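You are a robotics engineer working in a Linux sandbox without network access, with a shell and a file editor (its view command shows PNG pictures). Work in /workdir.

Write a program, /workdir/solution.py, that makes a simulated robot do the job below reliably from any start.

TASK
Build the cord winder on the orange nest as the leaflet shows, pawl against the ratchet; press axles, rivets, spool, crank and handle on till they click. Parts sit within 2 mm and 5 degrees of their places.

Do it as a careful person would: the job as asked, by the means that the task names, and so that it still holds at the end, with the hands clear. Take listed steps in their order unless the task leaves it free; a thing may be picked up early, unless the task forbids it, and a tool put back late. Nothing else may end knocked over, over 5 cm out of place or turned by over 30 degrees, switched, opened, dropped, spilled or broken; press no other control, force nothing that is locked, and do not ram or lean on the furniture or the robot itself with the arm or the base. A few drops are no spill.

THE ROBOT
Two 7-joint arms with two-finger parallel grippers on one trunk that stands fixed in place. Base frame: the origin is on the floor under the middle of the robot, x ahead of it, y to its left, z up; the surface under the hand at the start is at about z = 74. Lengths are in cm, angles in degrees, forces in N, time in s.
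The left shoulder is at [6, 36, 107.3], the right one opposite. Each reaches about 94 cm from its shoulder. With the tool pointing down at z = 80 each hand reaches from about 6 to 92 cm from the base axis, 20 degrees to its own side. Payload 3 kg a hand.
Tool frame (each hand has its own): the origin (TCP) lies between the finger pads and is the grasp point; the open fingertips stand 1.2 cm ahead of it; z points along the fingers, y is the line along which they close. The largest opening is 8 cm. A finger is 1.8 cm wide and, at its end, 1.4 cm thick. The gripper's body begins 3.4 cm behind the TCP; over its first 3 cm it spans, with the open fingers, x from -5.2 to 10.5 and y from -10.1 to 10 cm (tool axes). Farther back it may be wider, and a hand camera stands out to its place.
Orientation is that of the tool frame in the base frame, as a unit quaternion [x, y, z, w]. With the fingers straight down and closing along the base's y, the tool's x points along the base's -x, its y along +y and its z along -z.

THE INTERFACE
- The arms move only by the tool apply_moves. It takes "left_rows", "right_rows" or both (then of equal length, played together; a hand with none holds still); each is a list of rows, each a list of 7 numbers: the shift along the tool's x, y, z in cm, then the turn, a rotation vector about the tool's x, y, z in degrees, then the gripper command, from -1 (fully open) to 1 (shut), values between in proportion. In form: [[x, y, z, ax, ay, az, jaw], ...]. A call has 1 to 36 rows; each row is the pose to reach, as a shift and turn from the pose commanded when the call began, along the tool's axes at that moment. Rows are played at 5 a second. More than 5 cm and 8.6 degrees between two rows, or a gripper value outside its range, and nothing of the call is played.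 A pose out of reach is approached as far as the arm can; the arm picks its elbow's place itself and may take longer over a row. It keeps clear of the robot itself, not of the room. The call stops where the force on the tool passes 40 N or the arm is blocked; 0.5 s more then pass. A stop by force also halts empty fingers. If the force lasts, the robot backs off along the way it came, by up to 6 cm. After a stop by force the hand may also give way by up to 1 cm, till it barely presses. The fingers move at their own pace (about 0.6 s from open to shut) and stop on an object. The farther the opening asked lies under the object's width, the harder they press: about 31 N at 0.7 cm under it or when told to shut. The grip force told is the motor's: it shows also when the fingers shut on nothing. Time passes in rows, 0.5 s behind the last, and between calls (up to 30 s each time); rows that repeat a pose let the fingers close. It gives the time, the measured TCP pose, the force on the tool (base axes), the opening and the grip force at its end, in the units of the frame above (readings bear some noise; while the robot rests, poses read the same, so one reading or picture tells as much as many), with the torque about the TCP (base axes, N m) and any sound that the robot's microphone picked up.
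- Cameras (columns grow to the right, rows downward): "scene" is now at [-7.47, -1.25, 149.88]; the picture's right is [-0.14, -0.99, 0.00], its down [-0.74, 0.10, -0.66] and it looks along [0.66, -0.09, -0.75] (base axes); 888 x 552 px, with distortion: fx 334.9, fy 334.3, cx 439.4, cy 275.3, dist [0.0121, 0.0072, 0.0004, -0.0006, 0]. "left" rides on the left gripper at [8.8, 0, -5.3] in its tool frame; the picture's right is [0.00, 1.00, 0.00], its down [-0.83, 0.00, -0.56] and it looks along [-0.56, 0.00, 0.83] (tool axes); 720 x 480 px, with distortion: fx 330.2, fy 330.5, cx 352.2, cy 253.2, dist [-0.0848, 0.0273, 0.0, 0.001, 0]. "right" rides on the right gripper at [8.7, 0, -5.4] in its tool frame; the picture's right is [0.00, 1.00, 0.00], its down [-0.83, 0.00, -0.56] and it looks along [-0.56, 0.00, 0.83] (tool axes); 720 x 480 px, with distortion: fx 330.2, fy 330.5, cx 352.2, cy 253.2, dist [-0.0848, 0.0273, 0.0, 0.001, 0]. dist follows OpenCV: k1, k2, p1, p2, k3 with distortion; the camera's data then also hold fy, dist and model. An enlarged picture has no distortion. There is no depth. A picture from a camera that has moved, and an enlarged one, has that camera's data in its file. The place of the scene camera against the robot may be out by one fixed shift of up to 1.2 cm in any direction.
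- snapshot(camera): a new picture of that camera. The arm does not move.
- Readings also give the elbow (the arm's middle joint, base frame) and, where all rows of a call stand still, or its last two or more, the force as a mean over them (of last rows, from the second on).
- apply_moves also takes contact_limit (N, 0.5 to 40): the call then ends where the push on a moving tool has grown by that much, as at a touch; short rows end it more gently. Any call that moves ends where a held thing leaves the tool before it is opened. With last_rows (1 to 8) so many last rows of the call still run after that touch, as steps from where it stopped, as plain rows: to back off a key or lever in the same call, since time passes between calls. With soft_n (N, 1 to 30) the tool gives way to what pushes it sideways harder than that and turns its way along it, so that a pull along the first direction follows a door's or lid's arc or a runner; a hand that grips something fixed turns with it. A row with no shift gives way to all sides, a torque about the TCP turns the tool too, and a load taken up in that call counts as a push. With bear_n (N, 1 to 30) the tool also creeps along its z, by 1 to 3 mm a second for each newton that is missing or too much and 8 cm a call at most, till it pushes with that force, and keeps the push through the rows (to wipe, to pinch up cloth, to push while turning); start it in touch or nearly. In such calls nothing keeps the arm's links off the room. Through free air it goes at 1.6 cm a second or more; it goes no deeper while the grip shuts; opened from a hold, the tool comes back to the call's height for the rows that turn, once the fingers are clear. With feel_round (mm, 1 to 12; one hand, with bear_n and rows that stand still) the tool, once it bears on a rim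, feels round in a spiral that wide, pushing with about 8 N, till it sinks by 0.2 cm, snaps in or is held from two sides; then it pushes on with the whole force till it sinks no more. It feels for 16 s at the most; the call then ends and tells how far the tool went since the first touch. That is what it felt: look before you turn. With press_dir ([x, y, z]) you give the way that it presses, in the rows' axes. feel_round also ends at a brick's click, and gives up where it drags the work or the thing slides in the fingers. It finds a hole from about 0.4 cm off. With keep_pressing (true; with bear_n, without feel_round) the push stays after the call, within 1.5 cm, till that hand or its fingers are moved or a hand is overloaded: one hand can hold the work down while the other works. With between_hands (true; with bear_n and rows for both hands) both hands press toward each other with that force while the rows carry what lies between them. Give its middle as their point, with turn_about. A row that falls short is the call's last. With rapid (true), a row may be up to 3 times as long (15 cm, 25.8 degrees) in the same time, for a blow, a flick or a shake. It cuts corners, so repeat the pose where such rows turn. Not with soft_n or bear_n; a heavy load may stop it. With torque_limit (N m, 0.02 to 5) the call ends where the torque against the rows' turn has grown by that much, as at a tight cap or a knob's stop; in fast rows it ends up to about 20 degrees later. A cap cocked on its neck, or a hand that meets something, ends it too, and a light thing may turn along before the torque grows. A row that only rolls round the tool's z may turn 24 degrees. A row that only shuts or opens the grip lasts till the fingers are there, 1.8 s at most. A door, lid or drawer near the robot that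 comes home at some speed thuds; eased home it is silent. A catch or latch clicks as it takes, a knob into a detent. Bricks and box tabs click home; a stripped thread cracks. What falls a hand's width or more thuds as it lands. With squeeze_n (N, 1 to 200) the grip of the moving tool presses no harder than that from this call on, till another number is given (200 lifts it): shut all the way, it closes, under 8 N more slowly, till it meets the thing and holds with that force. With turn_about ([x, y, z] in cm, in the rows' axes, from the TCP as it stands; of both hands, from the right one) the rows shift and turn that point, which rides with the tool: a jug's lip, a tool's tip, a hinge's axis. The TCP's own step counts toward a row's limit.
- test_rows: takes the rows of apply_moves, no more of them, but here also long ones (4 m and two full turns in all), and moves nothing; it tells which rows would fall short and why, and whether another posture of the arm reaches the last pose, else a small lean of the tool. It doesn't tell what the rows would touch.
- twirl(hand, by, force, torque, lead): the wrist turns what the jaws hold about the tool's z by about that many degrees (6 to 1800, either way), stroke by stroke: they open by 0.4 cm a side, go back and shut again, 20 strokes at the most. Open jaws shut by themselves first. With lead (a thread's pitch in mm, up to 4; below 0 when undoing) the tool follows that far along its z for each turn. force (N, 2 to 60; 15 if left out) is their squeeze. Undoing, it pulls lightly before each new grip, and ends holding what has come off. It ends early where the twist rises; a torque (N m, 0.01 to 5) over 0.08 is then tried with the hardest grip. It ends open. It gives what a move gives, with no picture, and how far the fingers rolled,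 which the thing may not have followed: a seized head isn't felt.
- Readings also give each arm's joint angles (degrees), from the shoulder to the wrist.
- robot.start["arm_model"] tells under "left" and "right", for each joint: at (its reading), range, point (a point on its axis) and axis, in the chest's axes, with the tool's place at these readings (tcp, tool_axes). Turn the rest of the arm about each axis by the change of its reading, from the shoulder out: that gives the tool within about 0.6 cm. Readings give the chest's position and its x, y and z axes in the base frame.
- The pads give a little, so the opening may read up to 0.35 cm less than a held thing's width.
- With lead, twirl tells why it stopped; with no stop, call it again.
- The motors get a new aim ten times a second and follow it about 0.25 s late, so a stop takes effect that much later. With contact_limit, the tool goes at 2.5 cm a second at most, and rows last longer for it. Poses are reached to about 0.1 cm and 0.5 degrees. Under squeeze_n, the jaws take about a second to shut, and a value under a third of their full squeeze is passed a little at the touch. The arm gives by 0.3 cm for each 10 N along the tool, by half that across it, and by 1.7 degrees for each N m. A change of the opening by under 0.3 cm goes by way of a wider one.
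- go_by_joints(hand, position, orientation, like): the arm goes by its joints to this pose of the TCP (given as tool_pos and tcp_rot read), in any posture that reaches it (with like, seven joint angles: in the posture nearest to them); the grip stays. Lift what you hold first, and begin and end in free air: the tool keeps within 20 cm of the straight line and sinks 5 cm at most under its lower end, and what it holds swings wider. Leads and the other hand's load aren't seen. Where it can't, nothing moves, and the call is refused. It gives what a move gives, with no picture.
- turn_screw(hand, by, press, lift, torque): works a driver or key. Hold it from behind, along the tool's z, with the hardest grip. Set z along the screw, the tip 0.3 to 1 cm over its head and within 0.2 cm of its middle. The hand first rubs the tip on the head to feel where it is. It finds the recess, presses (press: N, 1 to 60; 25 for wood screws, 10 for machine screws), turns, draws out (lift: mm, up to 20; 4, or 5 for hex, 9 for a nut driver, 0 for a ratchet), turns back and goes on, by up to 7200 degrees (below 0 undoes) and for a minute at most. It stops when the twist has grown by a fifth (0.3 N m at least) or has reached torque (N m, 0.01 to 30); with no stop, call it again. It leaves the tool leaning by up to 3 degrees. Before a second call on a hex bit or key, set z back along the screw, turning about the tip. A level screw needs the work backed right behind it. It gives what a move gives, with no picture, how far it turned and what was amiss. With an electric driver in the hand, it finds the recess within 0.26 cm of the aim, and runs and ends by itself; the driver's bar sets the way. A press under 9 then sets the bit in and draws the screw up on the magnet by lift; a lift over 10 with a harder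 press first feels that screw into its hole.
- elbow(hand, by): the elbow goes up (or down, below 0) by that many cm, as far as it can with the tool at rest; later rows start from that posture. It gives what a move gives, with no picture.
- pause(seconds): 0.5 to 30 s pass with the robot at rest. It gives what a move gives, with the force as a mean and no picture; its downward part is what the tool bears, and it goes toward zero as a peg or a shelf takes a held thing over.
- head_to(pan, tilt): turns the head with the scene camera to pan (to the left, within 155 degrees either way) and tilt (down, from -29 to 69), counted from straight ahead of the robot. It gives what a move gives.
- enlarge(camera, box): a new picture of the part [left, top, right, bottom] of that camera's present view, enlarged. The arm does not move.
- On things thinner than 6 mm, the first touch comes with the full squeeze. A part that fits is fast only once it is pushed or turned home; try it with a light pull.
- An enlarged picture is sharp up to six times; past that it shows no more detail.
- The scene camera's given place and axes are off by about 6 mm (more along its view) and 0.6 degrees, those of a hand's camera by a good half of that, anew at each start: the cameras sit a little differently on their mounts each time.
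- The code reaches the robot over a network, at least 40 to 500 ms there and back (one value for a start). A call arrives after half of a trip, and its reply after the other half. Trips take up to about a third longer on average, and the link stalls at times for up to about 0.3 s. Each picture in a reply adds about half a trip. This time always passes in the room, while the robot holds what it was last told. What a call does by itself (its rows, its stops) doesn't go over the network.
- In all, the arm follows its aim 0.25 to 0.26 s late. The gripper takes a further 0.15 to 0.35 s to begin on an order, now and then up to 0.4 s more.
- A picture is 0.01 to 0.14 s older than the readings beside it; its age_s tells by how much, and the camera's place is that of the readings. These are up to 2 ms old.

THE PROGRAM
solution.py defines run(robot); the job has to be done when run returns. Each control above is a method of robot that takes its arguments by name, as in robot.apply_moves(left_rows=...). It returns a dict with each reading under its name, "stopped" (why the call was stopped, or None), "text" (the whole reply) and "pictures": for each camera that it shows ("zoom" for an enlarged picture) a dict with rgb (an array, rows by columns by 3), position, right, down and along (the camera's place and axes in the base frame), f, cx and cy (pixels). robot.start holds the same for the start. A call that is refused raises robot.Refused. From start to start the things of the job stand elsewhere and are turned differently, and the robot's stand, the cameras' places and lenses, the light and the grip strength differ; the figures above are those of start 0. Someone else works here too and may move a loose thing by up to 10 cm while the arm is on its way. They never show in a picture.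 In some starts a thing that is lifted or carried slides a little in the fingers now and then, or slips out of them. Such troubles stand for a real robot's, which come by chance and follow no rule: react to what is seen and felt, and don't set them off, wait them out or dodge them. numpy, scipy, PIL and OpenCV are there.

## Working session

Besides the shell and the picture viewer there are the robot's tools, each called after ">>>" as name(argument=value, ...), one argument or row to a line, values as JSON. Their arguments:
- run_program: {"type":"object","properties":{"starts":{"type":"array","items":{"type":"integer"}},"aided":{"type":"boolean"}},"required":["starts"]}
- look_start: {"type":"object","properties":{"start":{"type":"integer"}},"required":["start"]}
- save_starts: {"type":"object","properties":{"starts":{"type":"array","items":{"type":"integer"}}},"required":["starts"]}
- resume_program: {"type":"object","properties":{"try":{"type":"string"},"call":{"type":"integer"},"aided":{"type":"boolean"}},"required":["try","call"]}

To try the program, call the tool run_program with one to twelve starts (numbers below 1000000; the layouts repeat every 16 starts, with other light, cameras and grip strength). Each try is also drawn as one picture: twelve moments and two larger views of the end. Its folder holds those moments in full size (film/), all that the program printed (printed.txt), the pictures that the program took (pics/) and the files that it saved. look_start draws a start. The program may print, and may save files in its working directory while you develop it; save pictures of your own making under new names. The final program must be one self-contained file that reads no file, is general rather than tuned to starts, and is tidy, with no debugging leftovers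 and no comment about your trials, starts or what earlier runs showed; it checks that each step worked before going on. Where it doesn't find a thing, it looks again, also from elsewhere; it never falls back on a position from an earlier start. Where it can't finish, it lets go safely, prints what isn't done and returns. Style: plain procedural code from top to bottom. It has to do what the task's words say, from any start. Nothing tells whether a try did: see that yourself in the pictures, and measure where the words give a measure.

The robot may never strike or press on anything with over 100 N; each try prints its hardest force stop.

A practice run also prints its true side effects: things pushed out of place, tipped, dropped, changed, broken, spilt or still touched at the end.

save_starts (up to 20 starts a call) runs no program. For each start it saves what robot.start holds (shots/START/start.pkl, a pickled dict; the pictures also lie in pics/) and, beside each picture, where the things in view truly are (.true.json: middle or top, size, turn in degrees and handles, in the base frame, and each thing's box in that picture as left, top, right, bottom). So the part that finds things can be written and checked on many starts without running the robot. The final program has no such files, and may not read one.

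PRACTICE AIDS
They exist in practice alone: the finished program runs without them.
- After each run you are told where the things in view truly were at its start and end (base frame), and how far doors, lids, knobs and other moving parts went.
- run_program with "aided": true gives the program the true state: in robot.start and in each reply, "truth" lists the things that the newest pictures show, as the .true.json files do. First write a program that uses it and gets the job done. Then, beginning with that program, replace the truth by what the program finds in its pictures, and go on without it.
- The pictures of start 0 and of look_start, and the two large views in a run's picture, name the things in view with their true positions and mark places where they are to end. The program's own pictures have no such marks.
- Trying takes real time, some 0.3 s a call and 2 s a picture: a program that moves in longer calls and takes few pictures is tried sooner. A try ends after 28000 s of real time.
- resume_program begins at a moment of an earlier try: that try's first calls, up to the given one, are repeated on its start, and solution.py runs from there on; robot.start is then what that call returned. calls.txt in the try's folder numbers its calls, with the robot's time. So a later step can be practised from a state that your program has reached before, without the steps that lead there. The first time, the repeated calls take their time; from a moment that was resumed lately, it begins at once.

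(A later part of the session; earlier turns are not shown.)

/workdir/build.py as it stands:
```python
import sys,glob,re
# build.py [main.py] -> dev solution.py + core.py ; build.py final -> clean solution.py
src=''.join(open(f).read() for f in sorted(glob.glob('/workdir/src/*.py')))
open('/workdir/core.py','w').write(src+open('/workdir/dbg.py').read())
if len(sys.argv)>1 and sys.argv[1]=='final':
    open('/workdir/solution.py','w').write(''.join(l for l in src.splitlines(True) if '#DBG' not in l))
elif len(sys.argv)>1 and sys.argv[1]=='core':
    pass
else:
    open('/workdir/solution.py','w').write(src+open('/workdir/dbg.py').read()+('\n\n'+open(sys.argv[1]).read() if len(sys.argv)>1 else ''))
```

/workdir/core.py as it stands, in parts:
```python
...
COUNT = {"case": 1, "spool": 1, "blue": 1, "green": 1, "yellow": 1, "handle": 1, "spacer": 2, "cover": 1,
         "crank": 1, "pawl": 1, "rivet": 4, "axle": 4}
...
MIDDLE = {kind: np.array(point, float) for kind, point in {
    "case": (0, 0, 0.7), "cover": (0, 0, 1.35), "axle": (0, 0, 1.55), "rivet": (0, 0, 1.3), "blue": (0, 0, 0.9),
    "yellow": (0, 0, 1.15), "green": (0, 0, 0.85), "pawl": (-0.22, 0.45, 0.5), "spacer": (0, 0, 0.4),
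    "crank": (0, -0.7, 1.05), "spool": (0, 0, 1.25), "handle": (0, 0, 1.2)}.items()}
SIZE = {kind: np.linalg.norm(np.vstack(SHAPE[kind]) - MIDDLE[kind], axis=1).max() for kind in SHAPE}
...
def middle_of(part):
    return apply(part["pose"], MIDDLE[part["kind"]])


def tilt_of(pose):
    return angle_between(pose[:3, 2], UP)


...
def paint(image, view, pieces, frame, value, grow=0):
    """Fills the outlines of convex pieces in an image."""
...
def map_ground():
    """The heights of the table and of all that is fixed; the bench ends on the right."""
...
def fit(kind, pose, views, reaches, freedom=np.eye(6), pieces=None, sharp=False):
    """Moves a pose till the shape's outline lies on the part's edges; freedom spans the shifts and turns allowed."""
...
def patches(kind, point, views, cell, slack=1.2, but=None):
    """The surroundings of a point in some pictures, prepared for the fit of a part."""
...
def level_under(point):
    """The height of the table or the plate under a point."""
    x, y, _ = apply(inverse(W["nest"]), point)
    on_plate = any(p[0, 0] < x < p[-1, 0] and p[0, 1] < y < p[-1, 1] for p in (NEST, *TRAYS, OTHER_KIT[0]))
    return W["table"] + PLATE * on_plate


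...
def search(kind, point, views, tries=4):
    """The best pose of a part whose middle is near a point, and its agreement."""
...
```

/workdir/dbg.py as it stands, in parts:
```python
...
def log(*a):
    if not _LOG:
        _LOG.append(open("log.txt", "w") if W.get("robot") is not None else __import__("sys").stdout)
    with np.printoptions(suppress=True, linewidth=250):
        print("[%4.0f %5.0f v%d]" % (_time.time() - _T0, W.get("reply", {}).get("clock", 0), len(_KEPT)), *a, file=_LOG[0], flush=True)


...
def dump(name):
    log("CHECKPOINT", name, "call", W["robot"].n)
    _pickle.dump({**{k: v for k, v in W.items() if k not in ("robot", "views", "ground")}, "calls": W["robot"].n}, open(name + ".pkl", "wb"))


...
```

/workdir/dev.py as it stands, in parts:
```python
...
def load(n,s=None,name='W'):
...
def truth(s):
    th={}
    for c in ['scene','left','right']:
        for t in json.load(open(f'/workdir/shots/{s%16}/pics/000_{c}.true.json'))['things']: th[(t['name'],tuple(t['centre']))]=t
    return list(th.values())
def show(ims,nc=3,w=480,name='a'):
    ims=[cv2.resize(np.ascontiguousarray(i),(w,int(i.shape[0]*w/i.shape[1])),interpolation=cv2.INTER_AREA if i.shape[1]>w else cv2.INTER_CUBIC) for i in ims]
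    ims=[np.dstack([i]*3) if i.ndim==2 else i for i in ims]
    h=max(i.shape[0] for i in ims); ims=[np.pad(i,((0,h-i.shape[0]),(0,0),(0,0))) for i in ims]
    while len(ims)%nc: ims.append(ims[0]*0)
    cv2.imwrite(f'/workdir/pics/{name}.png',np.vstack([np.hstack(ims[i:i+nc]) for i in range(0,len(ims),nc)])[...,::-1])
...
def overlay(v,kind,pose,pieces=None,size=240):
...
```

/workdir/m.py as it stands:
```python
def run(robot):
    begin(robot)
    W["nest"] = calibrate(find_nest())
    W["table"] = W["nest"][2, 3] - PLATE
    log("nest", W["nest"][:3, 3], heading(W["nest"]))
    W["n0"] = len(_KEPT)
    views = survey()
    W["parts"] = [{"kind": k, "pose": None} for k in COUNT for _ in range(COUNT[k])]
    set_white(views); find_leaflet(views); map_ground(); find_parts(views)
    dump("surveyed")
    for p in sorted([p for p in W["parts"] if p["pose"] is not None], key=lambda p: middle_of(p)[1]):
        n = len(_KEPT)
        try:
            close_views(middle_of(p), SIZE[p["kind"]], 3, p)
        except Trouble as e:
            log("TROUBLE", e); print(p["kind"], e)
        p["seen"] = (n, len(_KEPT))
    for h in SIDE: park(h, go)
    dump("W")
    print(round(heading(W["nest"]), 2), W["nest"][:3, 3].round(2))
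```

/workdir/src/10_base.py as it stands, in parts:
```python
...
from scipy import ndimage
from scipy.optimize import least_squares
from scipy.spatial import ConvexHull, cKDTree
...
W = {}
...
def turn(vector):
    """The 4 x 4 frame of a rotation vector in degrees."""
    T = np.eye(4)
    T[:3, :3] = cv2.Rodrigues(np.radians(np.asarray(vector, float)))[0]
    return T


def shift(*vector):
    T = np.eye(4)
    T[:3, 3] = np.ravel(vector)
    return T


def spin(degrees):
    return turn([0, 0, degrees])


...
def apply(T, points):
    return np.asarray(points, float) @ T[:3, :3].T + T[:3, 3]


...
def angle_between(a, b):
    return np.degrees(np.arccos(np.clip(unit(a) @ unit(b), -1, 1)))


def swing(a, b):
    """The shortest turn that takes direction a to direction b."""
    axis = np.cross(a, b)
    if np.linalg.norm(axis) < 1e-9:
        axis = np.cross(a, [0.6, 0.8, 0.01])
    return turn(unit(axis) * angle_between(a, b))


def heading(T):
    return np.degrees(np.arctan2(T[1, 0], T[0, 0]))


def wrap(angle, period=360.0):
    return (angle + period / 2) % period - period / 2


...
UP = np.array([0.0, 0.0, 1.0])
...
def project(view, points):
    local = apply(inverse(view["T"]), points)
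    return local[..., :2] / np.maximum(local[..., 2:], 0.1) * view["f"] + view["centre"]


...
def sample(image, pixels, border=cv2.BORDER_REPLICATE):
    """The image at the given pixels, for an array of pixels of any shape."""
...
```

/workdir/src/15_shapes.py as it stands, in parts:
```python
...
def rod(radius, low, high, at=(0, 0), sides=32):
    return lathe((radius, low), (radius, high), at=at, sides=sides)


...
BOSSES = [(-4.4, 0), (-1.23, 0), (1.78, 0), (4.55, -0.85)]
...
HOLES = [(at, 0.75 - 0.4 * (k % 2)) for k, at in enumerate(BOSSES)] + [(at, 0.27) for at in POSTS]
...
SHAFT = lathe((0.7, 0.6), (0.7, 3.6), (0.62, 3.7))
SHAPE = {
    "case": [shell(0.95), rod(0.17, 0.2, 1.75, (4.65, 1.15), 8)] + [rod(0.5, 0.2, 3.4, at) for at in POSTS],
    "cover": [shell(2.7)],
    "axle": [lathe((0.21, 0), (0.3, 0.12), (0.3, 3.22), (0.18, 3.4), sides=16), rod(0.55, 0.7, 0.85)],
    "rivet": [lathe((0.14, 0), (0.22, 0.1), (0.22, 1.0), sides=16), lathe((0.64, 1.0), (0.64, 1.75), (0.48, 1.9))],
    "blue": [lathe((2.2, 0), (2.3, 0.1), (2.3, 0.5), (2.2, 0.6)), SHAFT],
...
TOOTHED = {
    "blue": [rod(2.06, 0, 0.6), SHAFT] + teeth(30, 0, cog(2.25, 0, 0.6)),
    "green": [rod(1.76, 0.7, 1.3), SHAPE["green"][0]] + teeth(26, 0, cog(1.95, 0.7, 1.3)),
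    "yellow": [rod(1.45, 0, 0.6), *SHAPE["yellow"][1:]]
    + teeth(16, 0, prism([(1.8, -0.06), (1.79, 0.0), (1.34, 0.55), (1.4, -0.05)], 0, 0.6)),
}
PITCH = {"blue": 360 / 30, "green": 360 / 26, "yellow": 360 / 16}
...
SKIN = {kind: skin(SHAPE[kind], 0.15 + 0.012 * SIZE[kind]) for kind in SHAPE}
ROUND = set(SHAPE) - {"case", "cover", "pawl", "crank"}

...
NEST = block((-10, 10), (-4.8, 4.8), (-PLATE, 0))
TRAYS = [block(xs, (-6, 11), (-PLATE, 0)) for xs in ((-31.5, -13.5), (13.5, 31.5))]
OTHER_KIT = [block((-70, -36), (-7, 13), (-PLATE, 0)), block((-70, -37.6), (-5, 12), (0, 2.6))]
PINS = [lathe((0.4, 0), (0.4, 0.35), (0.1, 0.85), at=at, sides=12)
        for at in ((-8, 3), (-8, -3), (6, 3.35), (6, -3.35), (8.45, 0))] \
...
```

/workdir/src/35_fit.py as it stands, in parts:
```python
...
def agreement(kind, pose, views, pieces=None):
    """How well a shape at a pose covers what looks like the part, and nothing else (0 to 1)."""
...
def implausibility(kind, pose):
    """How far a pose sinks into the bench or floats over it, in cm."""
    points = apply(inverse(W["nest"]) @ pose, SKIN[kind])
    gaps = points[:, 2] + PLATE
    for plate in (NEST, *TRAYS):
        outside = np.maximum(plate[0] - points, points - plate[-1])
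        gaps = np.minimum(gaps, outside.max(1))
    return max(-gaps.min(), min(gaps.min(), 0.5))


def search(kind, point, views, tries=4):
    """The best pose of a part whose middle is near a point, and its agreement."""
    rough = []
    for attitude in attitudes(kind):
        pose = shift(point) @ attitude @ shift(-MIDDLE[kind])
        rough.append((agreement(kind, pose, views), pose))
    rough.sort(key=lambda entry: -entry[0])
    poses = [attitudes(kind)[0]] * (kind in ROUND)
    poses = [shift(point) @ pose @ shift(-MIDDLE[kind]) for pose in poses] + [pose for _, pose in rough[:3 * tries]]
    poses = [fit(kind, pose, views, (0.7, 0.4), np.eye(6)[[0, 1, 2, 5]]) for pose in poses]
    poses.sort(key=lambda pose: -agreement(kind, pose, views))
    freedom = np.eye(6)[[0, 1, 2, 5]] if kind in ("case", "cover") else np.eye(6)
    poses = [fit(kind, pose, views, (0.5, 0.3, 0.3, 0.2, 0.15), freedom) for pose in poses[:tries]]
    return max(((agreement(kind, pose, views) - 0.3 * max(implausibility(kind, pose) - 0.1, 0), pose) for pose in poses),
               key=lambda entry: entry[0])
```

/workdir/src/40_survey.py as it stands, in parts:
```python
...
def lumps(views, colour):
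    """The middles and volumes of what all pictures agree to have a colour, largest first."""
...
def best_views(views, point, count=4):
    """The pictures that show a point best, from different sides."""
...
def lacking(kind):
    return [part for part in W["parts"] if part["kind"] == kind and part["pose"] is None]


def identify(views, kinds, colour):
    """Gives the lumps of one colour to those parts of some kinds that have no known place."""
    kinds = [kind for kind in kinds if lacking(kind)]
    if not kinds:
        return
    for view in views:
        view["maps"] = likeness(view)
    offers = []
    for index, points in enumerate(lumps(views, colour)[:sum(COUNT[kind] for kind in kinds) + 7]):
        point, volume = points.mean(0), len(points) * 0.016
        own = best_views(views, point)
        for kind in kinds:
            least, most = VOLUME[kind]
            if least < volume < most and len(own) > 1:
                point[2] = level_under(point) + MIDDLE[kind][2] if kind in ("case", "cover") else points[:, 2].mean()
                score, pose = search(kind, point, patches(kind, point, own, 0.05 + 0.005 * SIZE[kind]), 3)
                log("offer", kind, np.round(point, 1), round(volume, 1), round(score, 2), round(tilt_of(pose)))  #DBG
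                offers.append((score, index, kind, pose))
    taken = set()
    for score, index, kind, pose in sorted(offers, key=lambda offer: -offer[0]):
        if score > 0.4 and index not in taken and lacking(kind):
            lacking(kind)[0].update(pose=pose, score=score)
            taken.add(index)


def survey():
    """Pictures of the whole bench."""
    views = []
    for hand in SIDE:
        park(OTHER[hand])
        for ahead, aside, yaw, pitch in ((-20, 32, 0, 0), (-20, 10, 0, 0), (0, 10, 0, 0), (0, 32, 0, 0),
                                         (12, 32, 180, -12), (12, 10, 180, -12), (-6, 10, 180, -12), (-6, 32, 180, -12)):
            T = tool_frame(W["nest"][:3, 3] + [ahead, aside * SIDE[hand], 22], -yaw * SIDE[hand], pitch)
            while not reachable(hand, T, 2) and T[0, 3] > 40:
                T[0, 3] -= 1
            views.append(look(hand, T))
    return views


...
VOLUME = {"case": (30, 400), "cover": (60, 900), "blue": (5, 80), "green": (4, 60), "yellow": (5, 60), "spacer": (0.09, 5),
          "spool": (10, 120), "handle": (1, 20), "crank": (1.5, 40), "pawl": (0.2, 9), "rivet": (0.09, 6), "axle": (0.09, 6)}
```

View /workdir/pics/a.png

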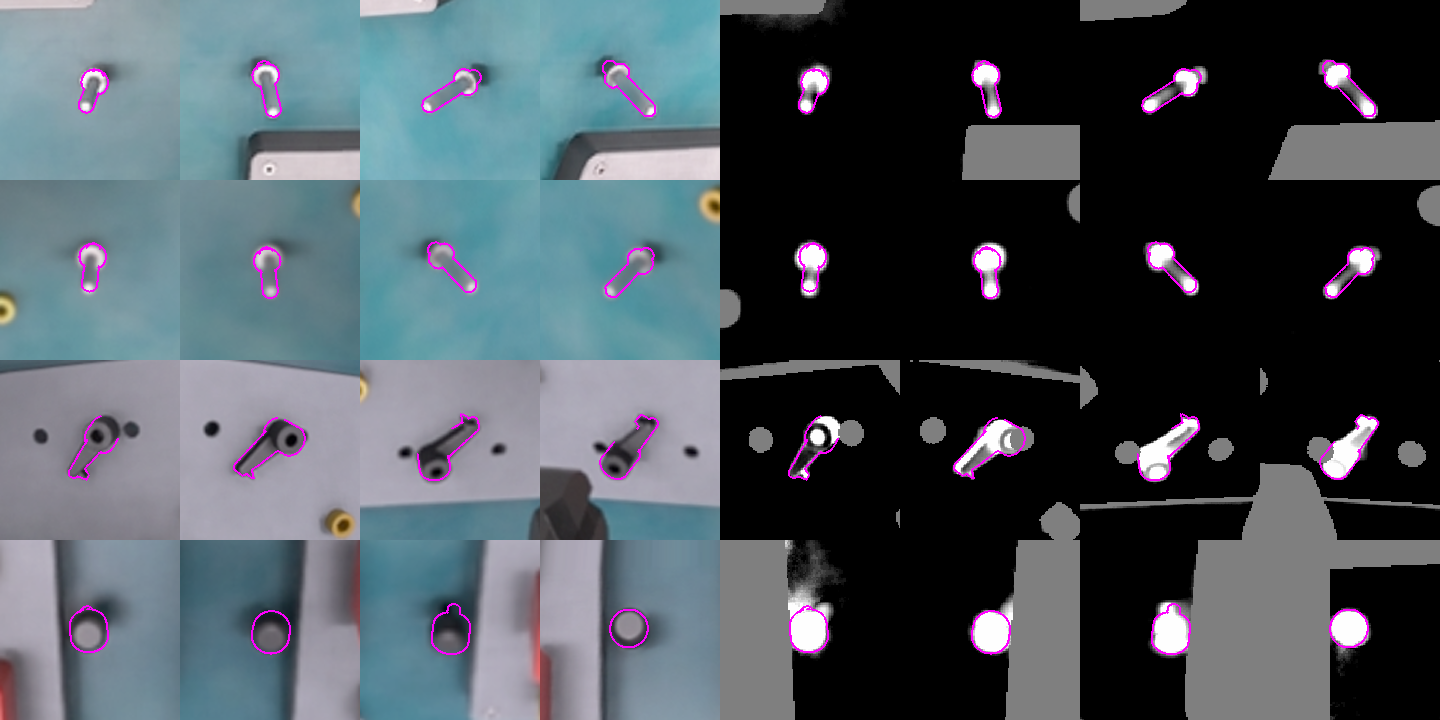

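```bash
cd /workdir && python3 - <<'E'
p='src/40_survey.py'; s=open(p).read()
a=s.index("    offers = []\n    for index, points"); b=s.index("def survey")
s=s[:a]+'''    wanted, places = [part for kind in kinds for part in lacking(kind)], []
    for points in lumps(views, colour)[:sum(COUNT[kind] for kind in kinds) + 7]:
        point, volume = points.mean(0), len(points) * 0.016
        own, offers = best_views(views, point), {}
        for kind in kinds:
            least, most = VOLUME[kind]
            if least < volume < most and len(own) > 1:
                point[2] = level_under(point) + MIDDLE[kind][2] if kind in ("case", "cover") else points[:, 2].mean()
                offers[kind] = search(kind, point, patches(kind, point, own, 0.05 + 0.005 * SIZE[kind]), 3)
                log("offer", kind, np.round(point, 1), round(volume, 1), round(offers[kind][0], 2), round(tilt_of(offers[kind][1])))  #DBG
        if offers:
            kind = max(offers, key=lambda name: offers[name][0])
            places.append((offers[kind][0], apply(offers[kind][1], MIDDLE[kind]), offers))
    places.sort(key=lambda place: -place[0])
    places = [offers for k, (_, middle, offers) in enumerate(places)
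              if all(np.linalg.norm(middle - other) > 1 for _, other, _ in places[:k])]
    gains = np.array([[max(offers.get(part["kind"], [0])[0] - 0.4, 0) for offers in places] for part in wanted])
    for row, column in zip(*linear_sum_assignment(gains, maximize=True)):
        if gains[row, column] > 0:
            wanted[row]["score"], wanted[row]["pose"] = places[column][wanted[row]["kind"]]


'''+s[b:]
open(p,'w').write(s)
E
sed -i 's/from scipy.optimize import least_squares/from scipy.optimize import least_squares, linear_sum_assignment/' src/10_base.py
python3 build.py m.py; (python3 ev_survey.py 3 11 > pics/e1.txt 2>&1 &  python3 ev_survey.py 14 8 > pics/e2.txt 2>&1; wait); cat pics/e1.txt pics/e2.txt
```

```text
3 38s spacer@[57.0, -8.6] e0.2 tilt0+85 yaw+0 s0.59; spacer@[47.0, -17.0] e0.2 tilt0+35 yaw+0 s0.86; sp 22 0.75; ha 1 0.85; cr 2 0.86
11 37s pawl@[84.1, 25.3] e0.1 tilt0+13 yaw+2 s0.78; spacer@[88.4, 15.3] e0.2 tilt0+32 yaw+0 s0.84; spacer@[56.4, 18.2] e0.2 tilt0+37 yaw+0 s0.85; sp 4 0.89; ha 0 0.89; cr 4 0.87
14 38s spacer@[59.8, 28.7] e0.1 tilt0+89 yaw+0 s0.85; spacer@[51.3, 11.9] e0.2 tilt0+33 yaw+0 s0.84; sp 176 0.89; ha 174 0.71; cr 27 0.85
8 36s spacer@[82.1, 26.7] e0.3 tilt0+34 yaw+0 s0.76; sp 4 0.87; ha 0 0.86; cr 97 0.40
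```

>>> run_program(
  starts=[20,24],
)

```text
start 20: the program ran to its end; ended at 505 s after 283 calls; force stops 0; side effects: none; picture: runs/016_start20/film.png
truly, at the start (base frame, cm): white gear case middle [86.9, 5.6, 75.7], turned 78.0 degrees; clear gear cover middle [85.9, -17.6, 75.3], turned -88.0 degrees; blue drive gear middle [60.3, -35.6, 76.4], turned -70.0 degrees; green idler gear middle [57.8, -9.2, 74.6], turned 165.0 degrees; yellow ratchet gear middle [62.8, -18.2, 76.5], turned 16.0 degrees; long black pawl middle [71.5, 25.4, 74.7], turned 167.0 degrees; brass spacer middle [69.9, 14.6, 75.6], turned -23.0 degrees; brass spacer middle [74.0, 14.9, 75.6], turned -134.0 degrees; steel axle middle [84.4, 27.8, 75.7], turned -120.0 degrees; steel axle middle [67.0, 25.4, 74.4], turned -179.0 degrees; steel axle middle [83.0, -5.9, 75.7], turned -142.0 degrees; steel axle middle [86.4, 22.0, 75.7], turned -74.0 degrees; black push rivet middle [82.9, 22.1, 74.9], turned 13.0 degrees; black push rivet middle [58.9, 9.7, 74.9], turned -129.0 degrees; black push rivet middle [50.3, 8.7, 74.9], turned -72.0 degrees; black push rivet middle [51.0, -10.1, 74.9], turned -171.0 degrees
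truly, at the end (base frame, cm): white gear case middle [86.9, 5.6, 75.7], turned 78.0 degrees; clear gear cover middle [85.9, -17.6, 75.3], turned -88.0 degrees; blue drive gear middle [60.3, -35.6, 76.4], turned -70.0 degrees; green idler gear middle [57.8, -9.2, 74.6], turned 165.0 degrees; yellow ratchet gear middle [62.8, -18.2, 76.5], turned 16.0 degrees; long black pawl middle [71.5, 25.4, 74.7], turned 167.0 degrees; brass spacer middle [69.9, 14.6, 75.6], turned -23.0 degrees; brass spacer middle [74.0, 14.9, 75.6], turned -134.0 degrees; steel axle middle [84.4, 27.8, 75.7], turned -120.0 degrees; steel axle middle [67.0, 25.4, 74.4], turned -179.0 degrees; steel axle middle [83.0, -5.9, 75.7], turned -142.0 degrees; steel axle middle [86.4, 22.0, 75.7], turned -74.0 degrees; black push rivet middle [87.1, 15.7, 74.9], turned 16.0 degrees; black push rivet middle [58.9, 9.7, 74.9], turned -129.0 degrees; black push rivet middle [50.3, 8.7, 74.9], turned -72.0 degrees; black push rivet middle [51.0, -10.1, 74.9], turned -171.0 degrees
-89.95 [69.02 -8.47 75.25]

start 24: the program ran to its end; ended at 516 s after 284 calls; force stops 0; side effects: none; picture: runs/016_start24/film.png
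truly, at the start (base frame, cm): white gear case middle [81.0, 6.5, 75.7], turned -90.0 degrees; clear gear cover middle [80.9, -13.4, 75.3], turned -97.0 degrees; blue drive gear middle [61.3, -5.6, 77.0], turned -45.0 degrees; green idler gear middle [85.4, -39.8, 74.6], turned -21.0 degrees; yellow ratchet gear middle [73.4, -11.6, 75.8], turned 4.0 degrees; long black pawl middle [69.0, 16.8, 75.9], turned -56.0 degrees; brass spacer middle [82.2, 26.6, 74.4], turned -180.0 degrees; brass spacer middle [57.0, 7.3, 74.4], turned -120.0 degrees; steel axle middle [51.5, 7.2, 75.7], turned -155.0 degrees; steel axle middle [64.4, -15.3, 74.8], turned -134.0 degrees; steel axle middle [86.6, 22.3, 75.7], turned 109.0 degrees; steel axle middle [50.5, -12.4, 75.7], turned -142.0 degrees; black push rivet middle [69.8, 7.2, 74.9], turned 12.0 degrees; black push rivet middle [76.3, 23.7, 74.9], turned -39.0 degrees; black push rivet middle [50.2, 1.7, 74.9], turned -25.0 degrees; black push rivet middle [60.0, 29.5, 74.9], turned 53.0 degrees
truly, at the end (base frame, cm): white gear case middle [81.0, 6.5, 75.7], turned -90.0 degrees; clear gear cover middle [80.9, -13.4, 75.3], turned -97.0 degrees; blue drive gear middle [61.3, -5.6, 77.0], turned -45.0 degrees; green idler gear middle [85.4, -39.8, 74.6], turned -21.0 degrees; yellow ratchet gear middle [73.4, -11.6, 75.8], turned 4.0 degrees; long black pawl middle [69.0, 16.8, 75.9], turned -56.0 degrees; brass spacer middle [82.2, 26.6, 74.4], turned -180.0 degrees; brass spacer middle [57.0, 7.3, 74.4], turned -120.0 degrees; steel axle middle [51.5, 7.2, 75.7], turned -155.0 degrees; steel axle middle [64.4, -15.3, 74.8], turned -134.0 degrees; steel axle middle [86.6, 22.3, 75.7], turned 109.0 degrees;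 steel axle middle [50.5, -12.4, 75.7], turned -142.0 degrees; black push rivet middle [69.8, 7.2, 74.9], turned 12.0 degrees; black push rivet middle [76.3, 23.7, 74.9], turned -39.0 degrees; black push rivet middle [50.2, 1.7, 74.9], turned -25.0 degrees; black push rivet middle [60.0, 29.5, 74.9], turned 53.0 degrees
-89.99 [64.   -3.53 75.24]
```

```bash
cd /workdir; tail -2 runs/016_start20/log.txt | cut -c1-200; grep -c REFUSED runs/016_*/log.txt; grep -E "REFUSED|TROUBLE|calib" runs/016_start20/log.txt | cut -c1-330 | head; du -sh runs/016_start20; df -h /workdir | tail -1
cat > ev_close.py <<'E'
from dev import *
import sys
n,s=sys.argv[1:3]; V=load(n,s); map_ground(); ims=[]
sel=sys.argv[3:]
for p in W['parts']:
    k=p['kind']
    if p['pose'] is None or (sel and k not in sel): continue
    t=time.time(); pt=middle_of(p); P=patches(k,pt,V[p['seen'][0]:p['seen'][1]],0.03+0.004*SIZE[k],but=p)
    sc,pose=search(k,pt,P); fine=patches(k,pt,V[p['seen'][0]:p['seen'][1]],0.012+0.003*SIZE[k],0.2,but=p)
    pose2=fit(k,pose,fine,(0.15,0.1,0.07,0.05),sharp=True)
    print(k,round(sc,2),apply(pose,MIDDLE[k]),round(tilt_of(pose),1),'|',apply(pose2,MIDDLE[k]),round(tilt_of(pose2),1),'z0 %.2f'%(pose2[2,3]-W['table']),'%.1fs'%(time.time()-t))
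    o=[overlay(v,k,pose2,size=240) for v in fine]
    while len(o)<3: o.append((o[0][0]*0,o[0][0]*0))
    ims+=[x[0] for x in o]
show(ims,9,170)
E
python3 ev_close.py 16 20
```

```text
[ 313   504 v91] travel left [ 44.03  38.01 104.07] miss [0.03 0.01 0.02] [ -2 -27   0 151   0  56  -3] w 8.01  
[ 313   504 v91] CHECKPOINT W call 283
runs/016_start20/log.txt:0
runs/016_start24/log.txt:0
[  51    93 v18] calib 49 rms mm 0.123 [ 0.109 -0.212 -0.556  0.052  0.105 -0.047 -0.061 -0.283 -0.331 -0.049 -0.163  0.5   -0.116  0.076  0.048  0.047]
[  52    93 v18] calib 49 rms mm 0.123 [ 0.108 -0.211 -0.557  0.052  0.107 -0.048 -0.062 -0.281 -0.331 -0.047 -0.162  0.498 -0.116  0.076  0.048  0.048]
39M	runs/016_start20
/dev/vda        252G  2.1G   80G   3% /
case 0.94 [86.822  5.667 74.822] 0.0 | [86.841  5.661 74.797] 0.9 z0 0.05 0.9s
spool 0.93 [ 84.024 -31.771  75.211] 179.1 | [ 84.021 -31.766  75.191] 179.3 z0 2.39 0.6s
blue 0.9 [ 60.626 -35.598  75.564] 15.6 | [ 60.643 -35.575  75.549] 16.3 z0 0.64 0.5s
green 0.88 [57.796 -9.227 74.862] 4.1 | [57.779 -9.264 74.913] 3.8 z0 0.02 0.6s
yellow 0.89 [ 63.16  -18.226  75.978] 30.3 | [ 63.152 -18.226  75.956] 30.3 z0 0.91 0.7s
handle 0.8 [66.206 -3.046 76.159] 171.6 | [66.2   -3.061 76.164] 172.5 z0 3.31 0.6s
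spacer 0.89 [74.015 14.848 75.635] 1.1 | [74.02  14.847 75.619] 0.8 z0 1.17 0.5s
spacer 0.88 [69.927 14.559 75.627] 1.1 | [69.93  14.56  75.613] 1.4 z0 1.16 0.5s
cover 0.87 [ 86.028 -17.571  75.292] 0.0 | [ 85.951 -17.579  75.314] 0.2 z0 -0.08 1.2s
crank 0.86 [ 74.819 -46.078  75.058] 1.6 | [ 74.823 -46.085  75.056] 1.5 z0 -0.05 0.7s
pawl 0.77 [71.424 25.793 74.499] 4.8 | [71.425 25.805 74.496] 4.1 z0 -0.07 0.7s
rivet 0.9 [58.932  9.68  75.313] 5.8 | [58.945  9.688 75.301] 1.9 z0 -0.05 0.6s
rivet 0.9 [50.287  8.633 75.314] 9.4 | [50.3    8.647 75.309] 4.7 z0 -0.04 0.5s
rivet 0.87 [ 51.022 -10.142  75.352] 3.8 | [ 51.024 -10.139  75.347] 1.1 z0 -0.00 0.4s
rivet 0.28 [81.885 21.882 75.494] 8.9 | [81.907 21.896 75.518] 10.3 z0 0.19 0.4s
axle 0.57 [67.059 25.18  74.363] 91.0 | [67.058 25.187 74.35 ] 93.8 z0 0.40 0.6s
axle 0.74 [86.424 21.998 75.592] 0.4 | [86.428 22.    75.594] 0.2 z0 -0.00 0.5s
axle 0.82 [84.417 27.819 75.602] 0.1 | [84.422 27.816 75.596] 0.1 z0 -0.00 0.5s
axle 0.81 [82.995 -5.855 75.627] 0.7 | [82.993 -5.865 75.633] 0.4 z0 0.03 0.5s
```

View /workdir/pics/a.png

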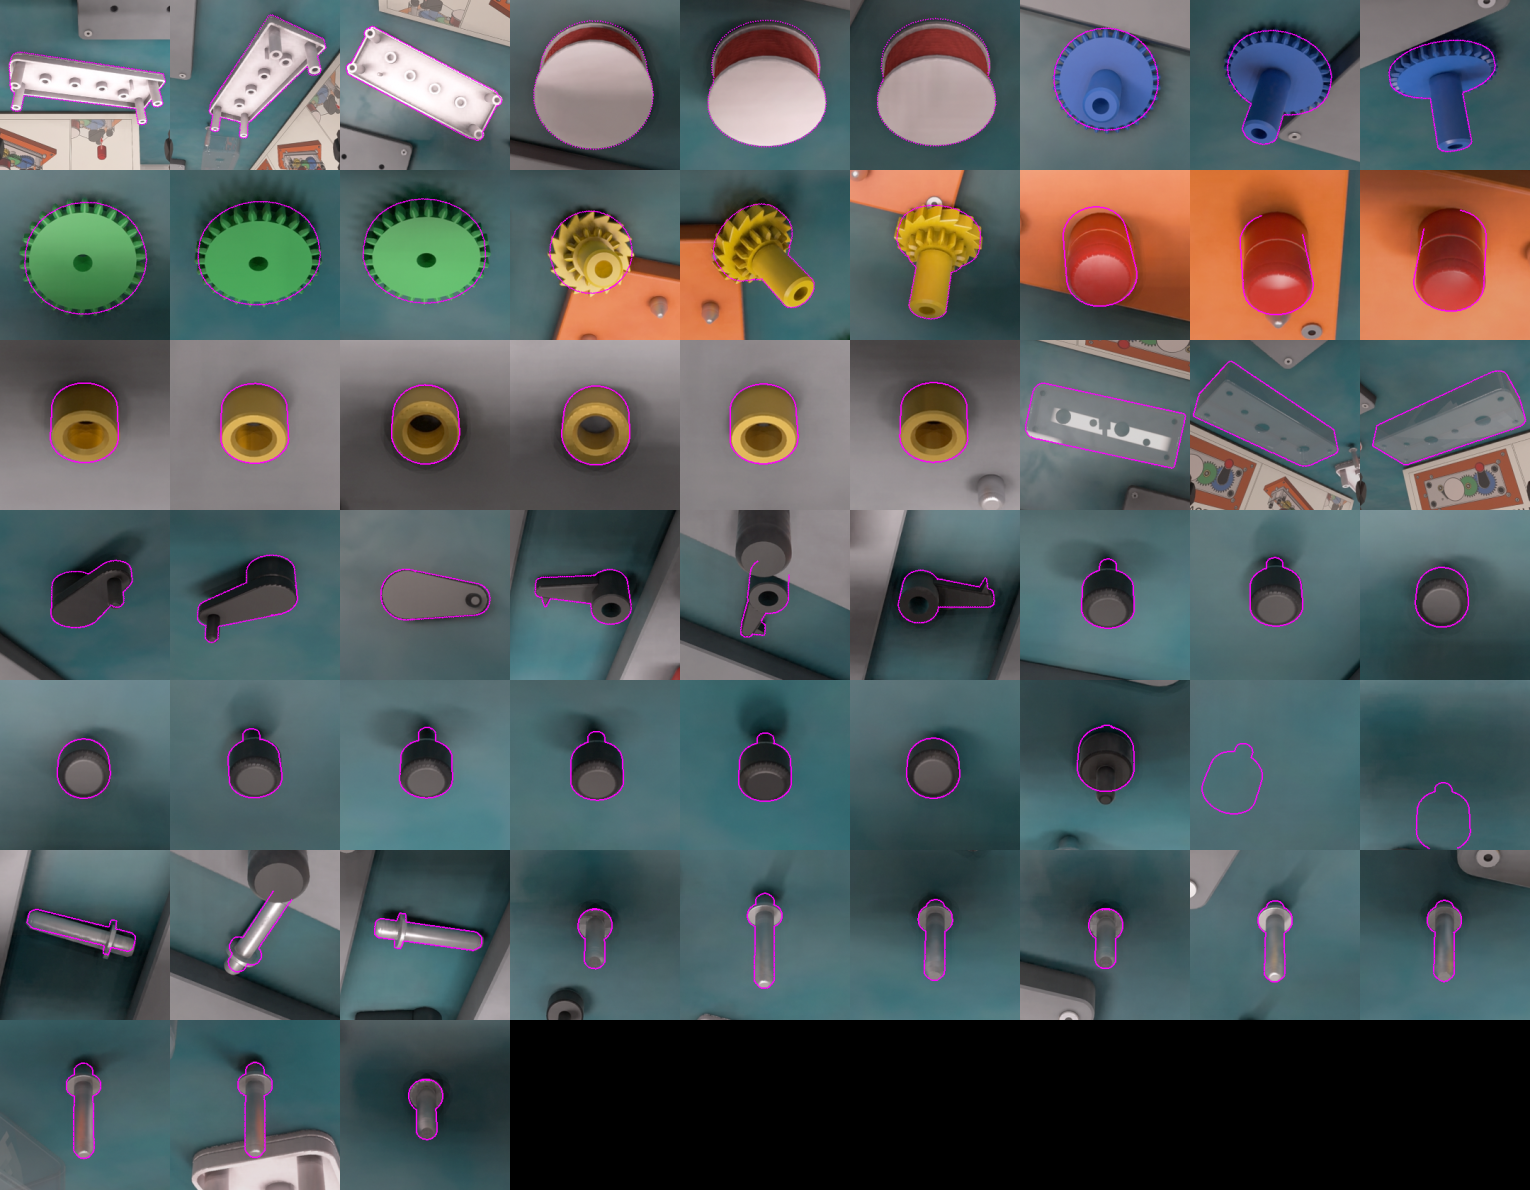

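```bash
cd /workdir && cat >> src/37_inspect.py <<'E'


def rings_seen(views, pose, rings, upward=1):
    """How clearly the pictures show round holes, given as (middle, radius), in a face of a part."""
    angles = np.arange(24) * np.pi / 12
    circle, steps = np.c_[np.cos(angles), np.sin(angles), 0 * angles], [0]
    for view in views:
        for middle, radius in rings:
            if angle_between(pose[:3, 2] * upward, view["T"][:3, 3] - apply(pose, middle)) < 62:
                inner, outer = (sample(view["smooth"], project(view, apply(pose, middle + circle * (radius + side))))
                                for side in (-0.12, 0.12))
                steps.append(np.linalg.norm(np.median(inner / (outer + 1e-3), 0) - 1))
    return np.sum(steps) / max(len(steps) - 1, 1)


def right_way_round(kind, pose, views):
    """Tells by its holes which way round a part lies whose outline is much the same both ways."""
    if kind in ("case", "cover"):
        rings = [((*at, 0.95), 0.3) for at in BOSSES] if kind == "case" else [((*at, 2.7), r) for at, r in HOLES[:4]]
        log("ends", kind, [round(rings_seen(views, pose @ spin(angle), rings), 3) for angle in (0, 180)])  #DBG
        return max((pose, pose @ spin(180)), key=lambda way: rings_seen(views, way, rings))
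    if kind not in BORE and kind != "spacer":
        return pose
    over = pose @ shift(0, 0, HEIGHT[kind]) @ turn([180, 0, 0])
    if kind == "spacer":
        return min((pose, over), key=tilt_of)
    bores = [rings_seen(views, way, [((0, 0, 0), BORE[kind])], -1) for way in (pose, over)]
    log("bores", kind, np.round(bores, 3), round(tilt_of(pose)))  #DBG
    if max(bores) > 0.15:
        return (pose, over)[np.argmax(bores)]
    return pose if 60 < tilt_of(pose) < 120 and max(bores) == 0 else min((pose, over), key=tilt_of)


def stood_up(kind, pose):
    """The nearest pose in which a part stands squarely on the bench, on its foot or on its head."""
    middle, sign = apply(pose, MIDDLE[kind]), 1 if tilt_of(pose) < 90 else -1
    pose = shift(middle) @ swing(pose[:3, 2], UP * sign) @ shift(-middle) @ pose
    return shift(0, 0, level_under(middle) - apply(pose, np.vstack(SHAPE[kind]))[:, 2].min()) @ pose


def tooth_phase(kind, pose, views):
    """The pose of a gear, turned so that its teeth lie where the pictures show them."""
    shares = np.arange(6) / 6
    scores = [agreement(kind, pose @ spin(share * PITCH[kind]), views, TOOTHED[kind]) for share in shares]
    pose = pose @ spin(np.angle(np.exp(2j * np.pi * shares) @ scores) / (2 * np.pi) * PITCH[kind])
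    if kind == "yellow":
        angles, wave = np.arange(280) * 2 * np.pi / 280, 0
        ring = apply(pose, np.c_[1.03 * np.cos(angles), 1.03 * np.sin(angles), np.full(280, 1.28)])
        for view in views:
            hidden = paint(np.zeros(view["like"].shape, np.uint8), view, [SHAFT[SHAFT[:, 2] > 1]], pose, 1)
            paint(hidden, view, [rod(0.75, 1.3, 3.7)], pose, 1)
            shade = sample(view["smooth"], project(view, ring))[:, :2].sum(1)
            shade = shade - ndimage.uniform_filter1d(shade, 20, mode="wrap")
            wave += (np.clip(shade, -2, 2) * (sample(hidden, project(view, ring)) == 0)) @ np.exp(14j * (angles - np.pi / 2))
        pose = pose @ spin(max(np.arange(8) * PITCH[kind], key=lambda angle: np.real(wave * np.exp(-14j * np.radians(angle)))))
    return pose


def fine_patches(part, point, views):
    return patches(part["kind"], point, views, 0.012 + 0.003 * SIZE[part["kind"]], 0.2, part)


def measure(part, views):
    """The pose of a part that lies near its last known place, and how well the worst picture agrees with it."""
    kind = part["kind"]
    rough = patches(kind, middle_of(part), views, 0.03 + 0.004 * SIZE[kind], but=part)
    pose = search(kind, middle_of(part), rough, guess=part["pose"])[1]
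    fine = fine_patches(part, apply(pose, MIDDLE[kind]), views)
    pose = right_way_round(kind, fit(kind, pose, fine, (0.15, 0.1), sharp=True), fine)
    pose = fit(kind, pose, fine, (0.15, 0.1, 0.07, 0.05), sharp=True)
    square = fit(kind, stood_up(kind, pose), fine, (0.15, 0.1, 0.07, 0.05), np.eye(6)[[0, 1, 5]], sharp=True)
    shifted = np.linalg.norm(apply(square, SKIN[kind]) - apply(pose, SKIN[kind]), axis=1)
    if angle_between(square[:3, 2], pose[:3, 2]) < 15 and shifted.mean() < 0.3 and implausibility(kind, square) < 0.1 \
            and agreement(kind, square, fine) > agreement(kind, pose, fine) - 0.05:
        pose = square
    if kind in TOOTHED:
        pose = tooth_phase(kind, pose, fine)
    part["fine"] = fine  #DBG
    return pose, min(agreement(kind, pose, [view]) for view in rough if abs(view["like"]).any())
E
python3 - <<'E'
p='/workdir/src/15_shapes.py'; s=open(p).read()
s=s.replace('''ROUND = set''','''HEIGHT = {kind: np.vstack(SHAPE[kind])[:, 2].max() for kind in SHAPE}
BORE = {"spool": 0.7, "handle": 0.3}
ROUND = set''')
open(p,'w').write(s)
p='/workdir/src/35_fit.py'; s=open(p).read()
s=s.replace("def search(kind, point, views, tries=4):","def search(kind, point, views, tries=4, guess=None):")
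s=s.replace('''    poses = [fit(kind, pose, views, (0.7, 0.4), np.eye(6)[[0, 1, 2, 5]]) for pose in poses]
''','''    poses = [fit(kind, pose, views, (0.7, 0.4), np.eye(6)[[0, 1, 2, 5]]) for pose in poses + [guess] if pose is not None]
''')
s=s.replace('''    for plate in (NEST, *TRAYS):
        outside = np.maximum(plate[0] - points, points - plate[-1])
''','''    for piece in (NEST, *TRAYS, OTHER_KIT[0], *PINS):
        inset = np.array([0.1, 0.1, 0]) * (len(piece) > 8)
        outside = np.maximum(piece.min(0) + inset - points, points - piece.max(0) + inset)
''')
open(p,'w').write(s)
E
cat > ev_close.py <<'E'
from dev import *
import sys
NAME={'white gear case':'case','clear gear cover':'cover','blue drive gear':'blue','green idler gear':'green','yellow ratchet gear':'yellow','long black pawl':'pawl','brass spacer':'spacer','steel axle':'axle','black push rivet':'rivet'}
sel=[a for a in sys.argv[1:] if ',' not in a]; ims=[]
L=[]; core.log=lambda *a:L.append(' '.join(map(str,a)))
for a in sys.argv[1:]:
  if ',' not in a: continue
  n,s=a.split(','); V=load(n,s); map_ground(); out=[]
  for p in sorted(W['parts'],key=lambda p:list(COUNT).index(p['kind'])):
    k=p['kind']; del L[:]
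    if p['pose'] is None: out.append(k+' MISSING'); continue
    if sel and k not in sel: continue
    if p['seen'][1]-p['seen'][0]<2: out.append(k+' NOVIEW'); continue
    pose,sc=measure(p,V[p['seen'][0]:p['seen'][1]]); P=np.vstack(SHAPE[k]); c=apply(pose,(P.min(0)+P.max(0))/2)
    ths=[t for t in truth(int(s)) if NAME.get(t['name'])==k]; txt=f"{k} s{sc:.2f} t{tilt_of(pose):.0f}"; bad=sc<0.6
    if ths:
        th=min(ths,key=lambda t:np.linalg.norm(c-t['centre'])); e=np.linalg.norm(c-th['centre']); tt=th['tilt'] if k!='spacer' else min(th['tilt'],180-th['tilt'])
        dy=wrap(heading(pose)-th['yaw'],{'yellow':180,'blue':12,'green':360/26}.get(k,360)) if k in TOOTHED or k not in ROUND else 0
        txt+=f"/{tt} e{e:.2f}"+(f" dy{dy:.1f}" if dy else ''); bad|=e>0.15 or abs(tt-tilt_of(pose))>3 or abs(dy)>1.5
    else: bad|=tilt_of(pose)>0.1
    if bad or sel or (L and k in BORE): out.append(txt+' '+' '.join(x.split(' ',2)[2] for x in L))
    if bad or sel:
        o=[overlay(v,k,pose,TOOTHED.get(k),size=240) for v in p['fine']]
        while len(o)<3: o.append((o[0][0]*0,o[0][0]*0))
        ims+=[x[0] for x in o]
    if sc>0.4: p['pose']=pose
    del p['fine']
  print(s,'; '.join(out),flush=True)
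  pickle.dump({k:v for k,v in W.items() if k not in('robot','ground')},open(f'pics/M{int(s)%16}.pkl','wb'))
if ims: show(ims[:72],9,170,os.environ.get('OUT','a'))
E
python3 build.py core; python3 ev_close.py 16,20 16,24; python3 ev_close.py 16,20 16,24 case cover blue green yellow
```

```text
20 spool s0.92 t0 [0.007 0.   ] 179; blue s0.89 t16/15 e0.10 dy2.0 ; yellow s0.88 t30/32 e0.06 dy-27.7 ; handle s0.71 t0 [0.094 0.   ] 173; cover s0.00 t0/0 e0.10 dy0.6 [np.float64(0.296), np.float64(0.018)]; rivet s0.00 t179/180 e1.56 ; axle s0.51 t94/96 e0.09 
24 spool s0.90 t0 [0.    0.002] 1; blue s0.89 t0/0 e0.16 dy-0.4 ; green s0.80 t0/0 e0.17 dy-0.8 ; yellow s0.90 t0/0 e0.09 dy-24.1 ; handle s0.89 t0 [0.    0.013] 0; crank s0.49 t15 ; pawl s0.49 t180/0 e0.19 dy-116.4 ; axle s0.55 t0/0 e0.09 ; axle s0.53 t0/0 e0.07 
20 case s0.92 t0/0 e0.09 dy-0.5 [np.float64(0.494), np.float64(0.017)]; blue s0.89 t16/15 e0.10 dy2.0 ; green s0.86 t0/0 e0.12 dy-0.2 ; yellow s0.88 t30/32 e0.06 dy-27.7 ; cover s0.00 t0/0 e0.10 dy0.6 [np.float64(0.296), np.float64(0.018)]
24 case s0.93 t0/0 e0.05 dy0.2 [np.float64(0.444), np.float64(0.006)]; blue s0.89 t0/0 e0.16 dy-0.4 ; green s0.80 t0/0 e0.17 dy-0.8 ; yellow s0.90 t0/0 e0.09 dy-24.1 ; cover s0.88 t0/0 e0.15 dy0.0 [np.float64(0.292), np.float64(0.02)]
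```

>>> run_program(
  starts=[16,17,19,21,22,23,25,26,27,28,29,31],
)

```text
start 16: the simulator could not run this start; take another

start 17: the simulator could not run this start; take another

start 19: the simulator could not run this start; take another

start 21: the simulator could not run this start; take another

start 22: the simulator could not run this start; take another

start 23: the simulator could not run this start; take another

start 25: the simulator could not run this start; take another

start 26: the simulator could not run this start; take another

start 27: the simulator could not run this start; take another

start 28: the simulator could not run this start; take another

start 29: the simulator could not run this start; take another

start 31: the simulator could not run this start; take another
```

```bash
cd /workdir; ls runs | tail -15; ls runs/017* 2>/dev/null | head; free -m; python3 -c "import ast;ast.parse(open('solution.py').read());print('ok')"
```

```text
015_start9
016_start20
016_start24
017_start16
017_start17
017_start19
017_start21
017_start22
017_start23
017_start25
017_start26
017_start27
017_start28
017_start29
017_start31
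runs/017_start16:
log.txt
pics
printed.txt
solution.py
views.pkl

runs/017_start17:
log.txt
pics
               total        used        free      shared  buff/cache   available
Mem:            3987         303        3742          13         129        3683
Swap:              0           0           0
ok
```

>>> run_program(
  starts=[16,19],
)

```text
start 16: the program ran to its end; ended at 500 s after 285 calls; force stops 0; side effects: none; picture: runs/018_start16/film.png
truly, at the start (base frame, cm): white gear case middle [75.5, 9.5, 75.7], turned -104.0 degrees; clear gear cover middle [75.2, -14.7, 75.3], turned 114.0 degrees; blue drive gear middle [61.5, -4.7, 77.0], turned -58.0 degrees; green idler gear middle [63.2, -24.6, 75.8], turned 115.0 degrees; yellow ratchet gear middle [56.6, -37.0, 76.4], turned -129.0 degrees; long black pawl middle [65.1, 23.7, 75.9], turned -92.0 degrees; brass spacer middle [49.9, 11.7, 74.4], turned -148.0 degrees; brass spacer middle [57.9, 4.8, 75.6], turned -85.0 degrees; steel axle middle [52.2, 7.2, 75.7], turned -171.0 degrees; steel axle middle [77.0, 22.5, 75.7], turned 107.0 degrees; steel axle middle [73.2, 27.4, 75.7], turned -6.0 degrees; steel axle middle [50.8, -5.3, 75.7], turned -164.0 degrees; black push rivet middle [68.2, 28.8, 74.9], turned 39.0 degrees; black push rivet middle [45.3, 19.4, 74.9], turned -146.0 degrees; black push rivet middle [57.1, -14.5, 74.9], turned 73.0 degrees; black push rivet middle [45.6, 27.7, 74.9], turned 61.0 degrees
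truly, at the end (base frame, cm): white gear case middle [75.5, 9.5, 75.7], turned -104.0 degrees; clear gear cover middle [75.2, -14.7, 75.3], turned 114.0 degrees; blue drive gear middle [61.5, -4.7, 77.0], turned -58.0 degrees; green idler gear middle [63.2, -24.6, 75.8], turned 115.0 degrees; yellow ratchet gear middle [56.6, -37.0, 76.4], turned -129.0 degrees; long black pawl middle [65.1, 23.7, 75.9], turned -92.0 degrees; brass spacer middle [49.9, 11.7, 74.4], turned -148.0 degrees; brass spacer middle [57.9, 4.8, 75.6], turned -85.0 degrees; steel axle middle [52.2, 7.2, 75.7], turned -171.0 degrees; steel axle middle [77.0, 22.5, 75.7], turned 107.0 degrees; steel axle middle [73.2, 27.4, 75.7], turned -6.0 degrees; steel axle middle [50.8, -5.3, 75.7], turned -164.0 degrees; black push rivet middle [68.2, 28.8, 74.9], turned 39.0 degrees; black push rivet middle [45.3, 19.4, 74.9], turned -146.0 degrees; black push rivet middle [57.1, -14.5, 74.9], turned 73.0 degrees; black push rivet middle [45.6, 27.7, 74.9], turned 61.0 degrees
-90.0 [59.01 -3.46 75.2 ]

start 19: the program ran to its end; ended at 457 s after 284 calls; force stops 0; side effects: none; picture: runs/018_start19/film.png
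truly, at the start (base frame, cm): white gear case middle [75.1, 7.1, 75.7], turned -91.0 degrees; clear gear cover middle [73.1, -17.8, 75.3], turned -81.0 degrees; blue drive gear middle [49.2, -2.8, 75.8], turned -63.0 degrees; green idler gear middle [60.8, -1.8, 75.8], turned 25.0 degrees; yellow ratchet gear middle [58.1, -15.5, 76.5], turned -3.0 degrees; long black pawl middle [65.2, 20.0, 75.9], turned 102.0 degrees; brass spacer middle [57.0, -8.6, 75.6], turned -15.0 degrees; brass spacer middle [47.0, -17.0, 74.4], turned -168.0 degrees; steel axle middle [77.4, 17.4, 75.7], turned -16.0 degrees; steel axle middle [48.6, 32.9, 75.7], turned 93.0 degrees; steel axle middle [38.7, 18.3, 75.7], turned -6.0 degrees; steel axle middle [63.7, 8.2, 75.7], turned -113.0 degrees; black push rivet middle [77.7, 30.8, 74.9], turned 31.0 degrees; black push rivet middle [71.7, 22.5, 74.9], turned -136.0 degrees; black push rivet middle [49.9, 13.2, 74.9], turned 115.0 degrees; black push rivet middle [68.5, -2.2, 74.9], turned -80.0 degrees
truly, at the end (base frame, cm): white gear case middle [75.1, 7.1, 75.7], turned -91.0 degrees; clear gear cover middle [73.1, -17.8, 75.3], turned -81.0 degrees; blue drive gear middle [49.2, -2.8, 75.8], turned -63.0 degrees; green idler gear middle [60.8, -1.8, 75.8], turned 25.0 degrees; yellow ratchet gear middle [58.1, -15.5, 76.5], turned -3.0 degrees; long black pawl middle [65.2, 20.0, 75.9], turned 102.0 degrees; brass spacer middle [57.0, -8.6, 75.6], turned -15.0 degrees; brass spacer middle [47.0, -17.0, 74.4], turned -168.0 degrees; steel axle middle [77.4, 17.4, 75.7], turned -16.0 degrees; steel axle middle [48.6, 32.9, 75.7], turned 93.0 degrees; steel axle middle [38.7, 18.3, 75.7], turned -6.0 degrees; steel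 axle middle [63.7, 8.2, 75.7], turned -113.0 degrees; black push rivet middle [77.7, 30.8, 74.9], turned 31.0 degrees; black push rivet middle [71.7, 22.5, 74.9], turned -136.0 degrees; black push rivet middle [49.9, 13.2, 74.9], turned 115.0 degrees; black push rivet middle [68.5, -2.2, 74.9], turned -80.0 degrees
-90.01 [59.   -3.45 75.23]
```

```bash
cd /workdir; for d in runs/017_*; do echo $d $(tail -1 $d/log.txt | cut -c1-40) $(ls $d/pics | wc -l) $(stat -c %y $d/log.txt | cut -c12-19); done; tail -1 runs/018_start16/log.txt | cut -c1-50;  tail -1 runs/018_start19/log.txt | cut -c1-50
```

```text
runs/017_start16 [ 850 168 v35] offer green [ 63.2 -24. 76 21:11:56
runs/017_start17 [ 131 177 v34] travel right [ 52.94 -3 76 21:00:24
runs/017_start19 [ 115 147 v34] travel right [ 53.03 -3 76 21:00:03
runs/017_start21 [ 182 144 v35] offer case [ 79. -26.3 76 21:00:24
runs/017_start22 [ 909 146 v34] offer axle [56.9 10. 7 74 21:12:30
runs/017_start23 [ 906 144 v35] offer axle [71.9 10.7 7 76 21:12:29
runs/017_start25 [ 843 140 v34] offer spacer [ 70. -10 74 21:11:49
runs/017_start26 [ 908 154 v35] offer rivet [56.2 -2.6 76 21:12:32
runs/017_start27 [ 856 164 v34] offer yellow [ 73.2 -33 74 21:11:59
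runs/017_start28 [ 854 148 v35] offer spacer [54.1 13.6 76 21:11:59
runs/017_start29 [ 116 154 v32] travel right [ 63.04 -3 72 21:00:10
runs/017_start31 [ 130 176 v34] travel right [ 52.93 -3 76 21:00:22
[ 305   500 v92] CHECKPOINT W call 285
[ 298   456 v92] CHECKPOINT W call 284
```

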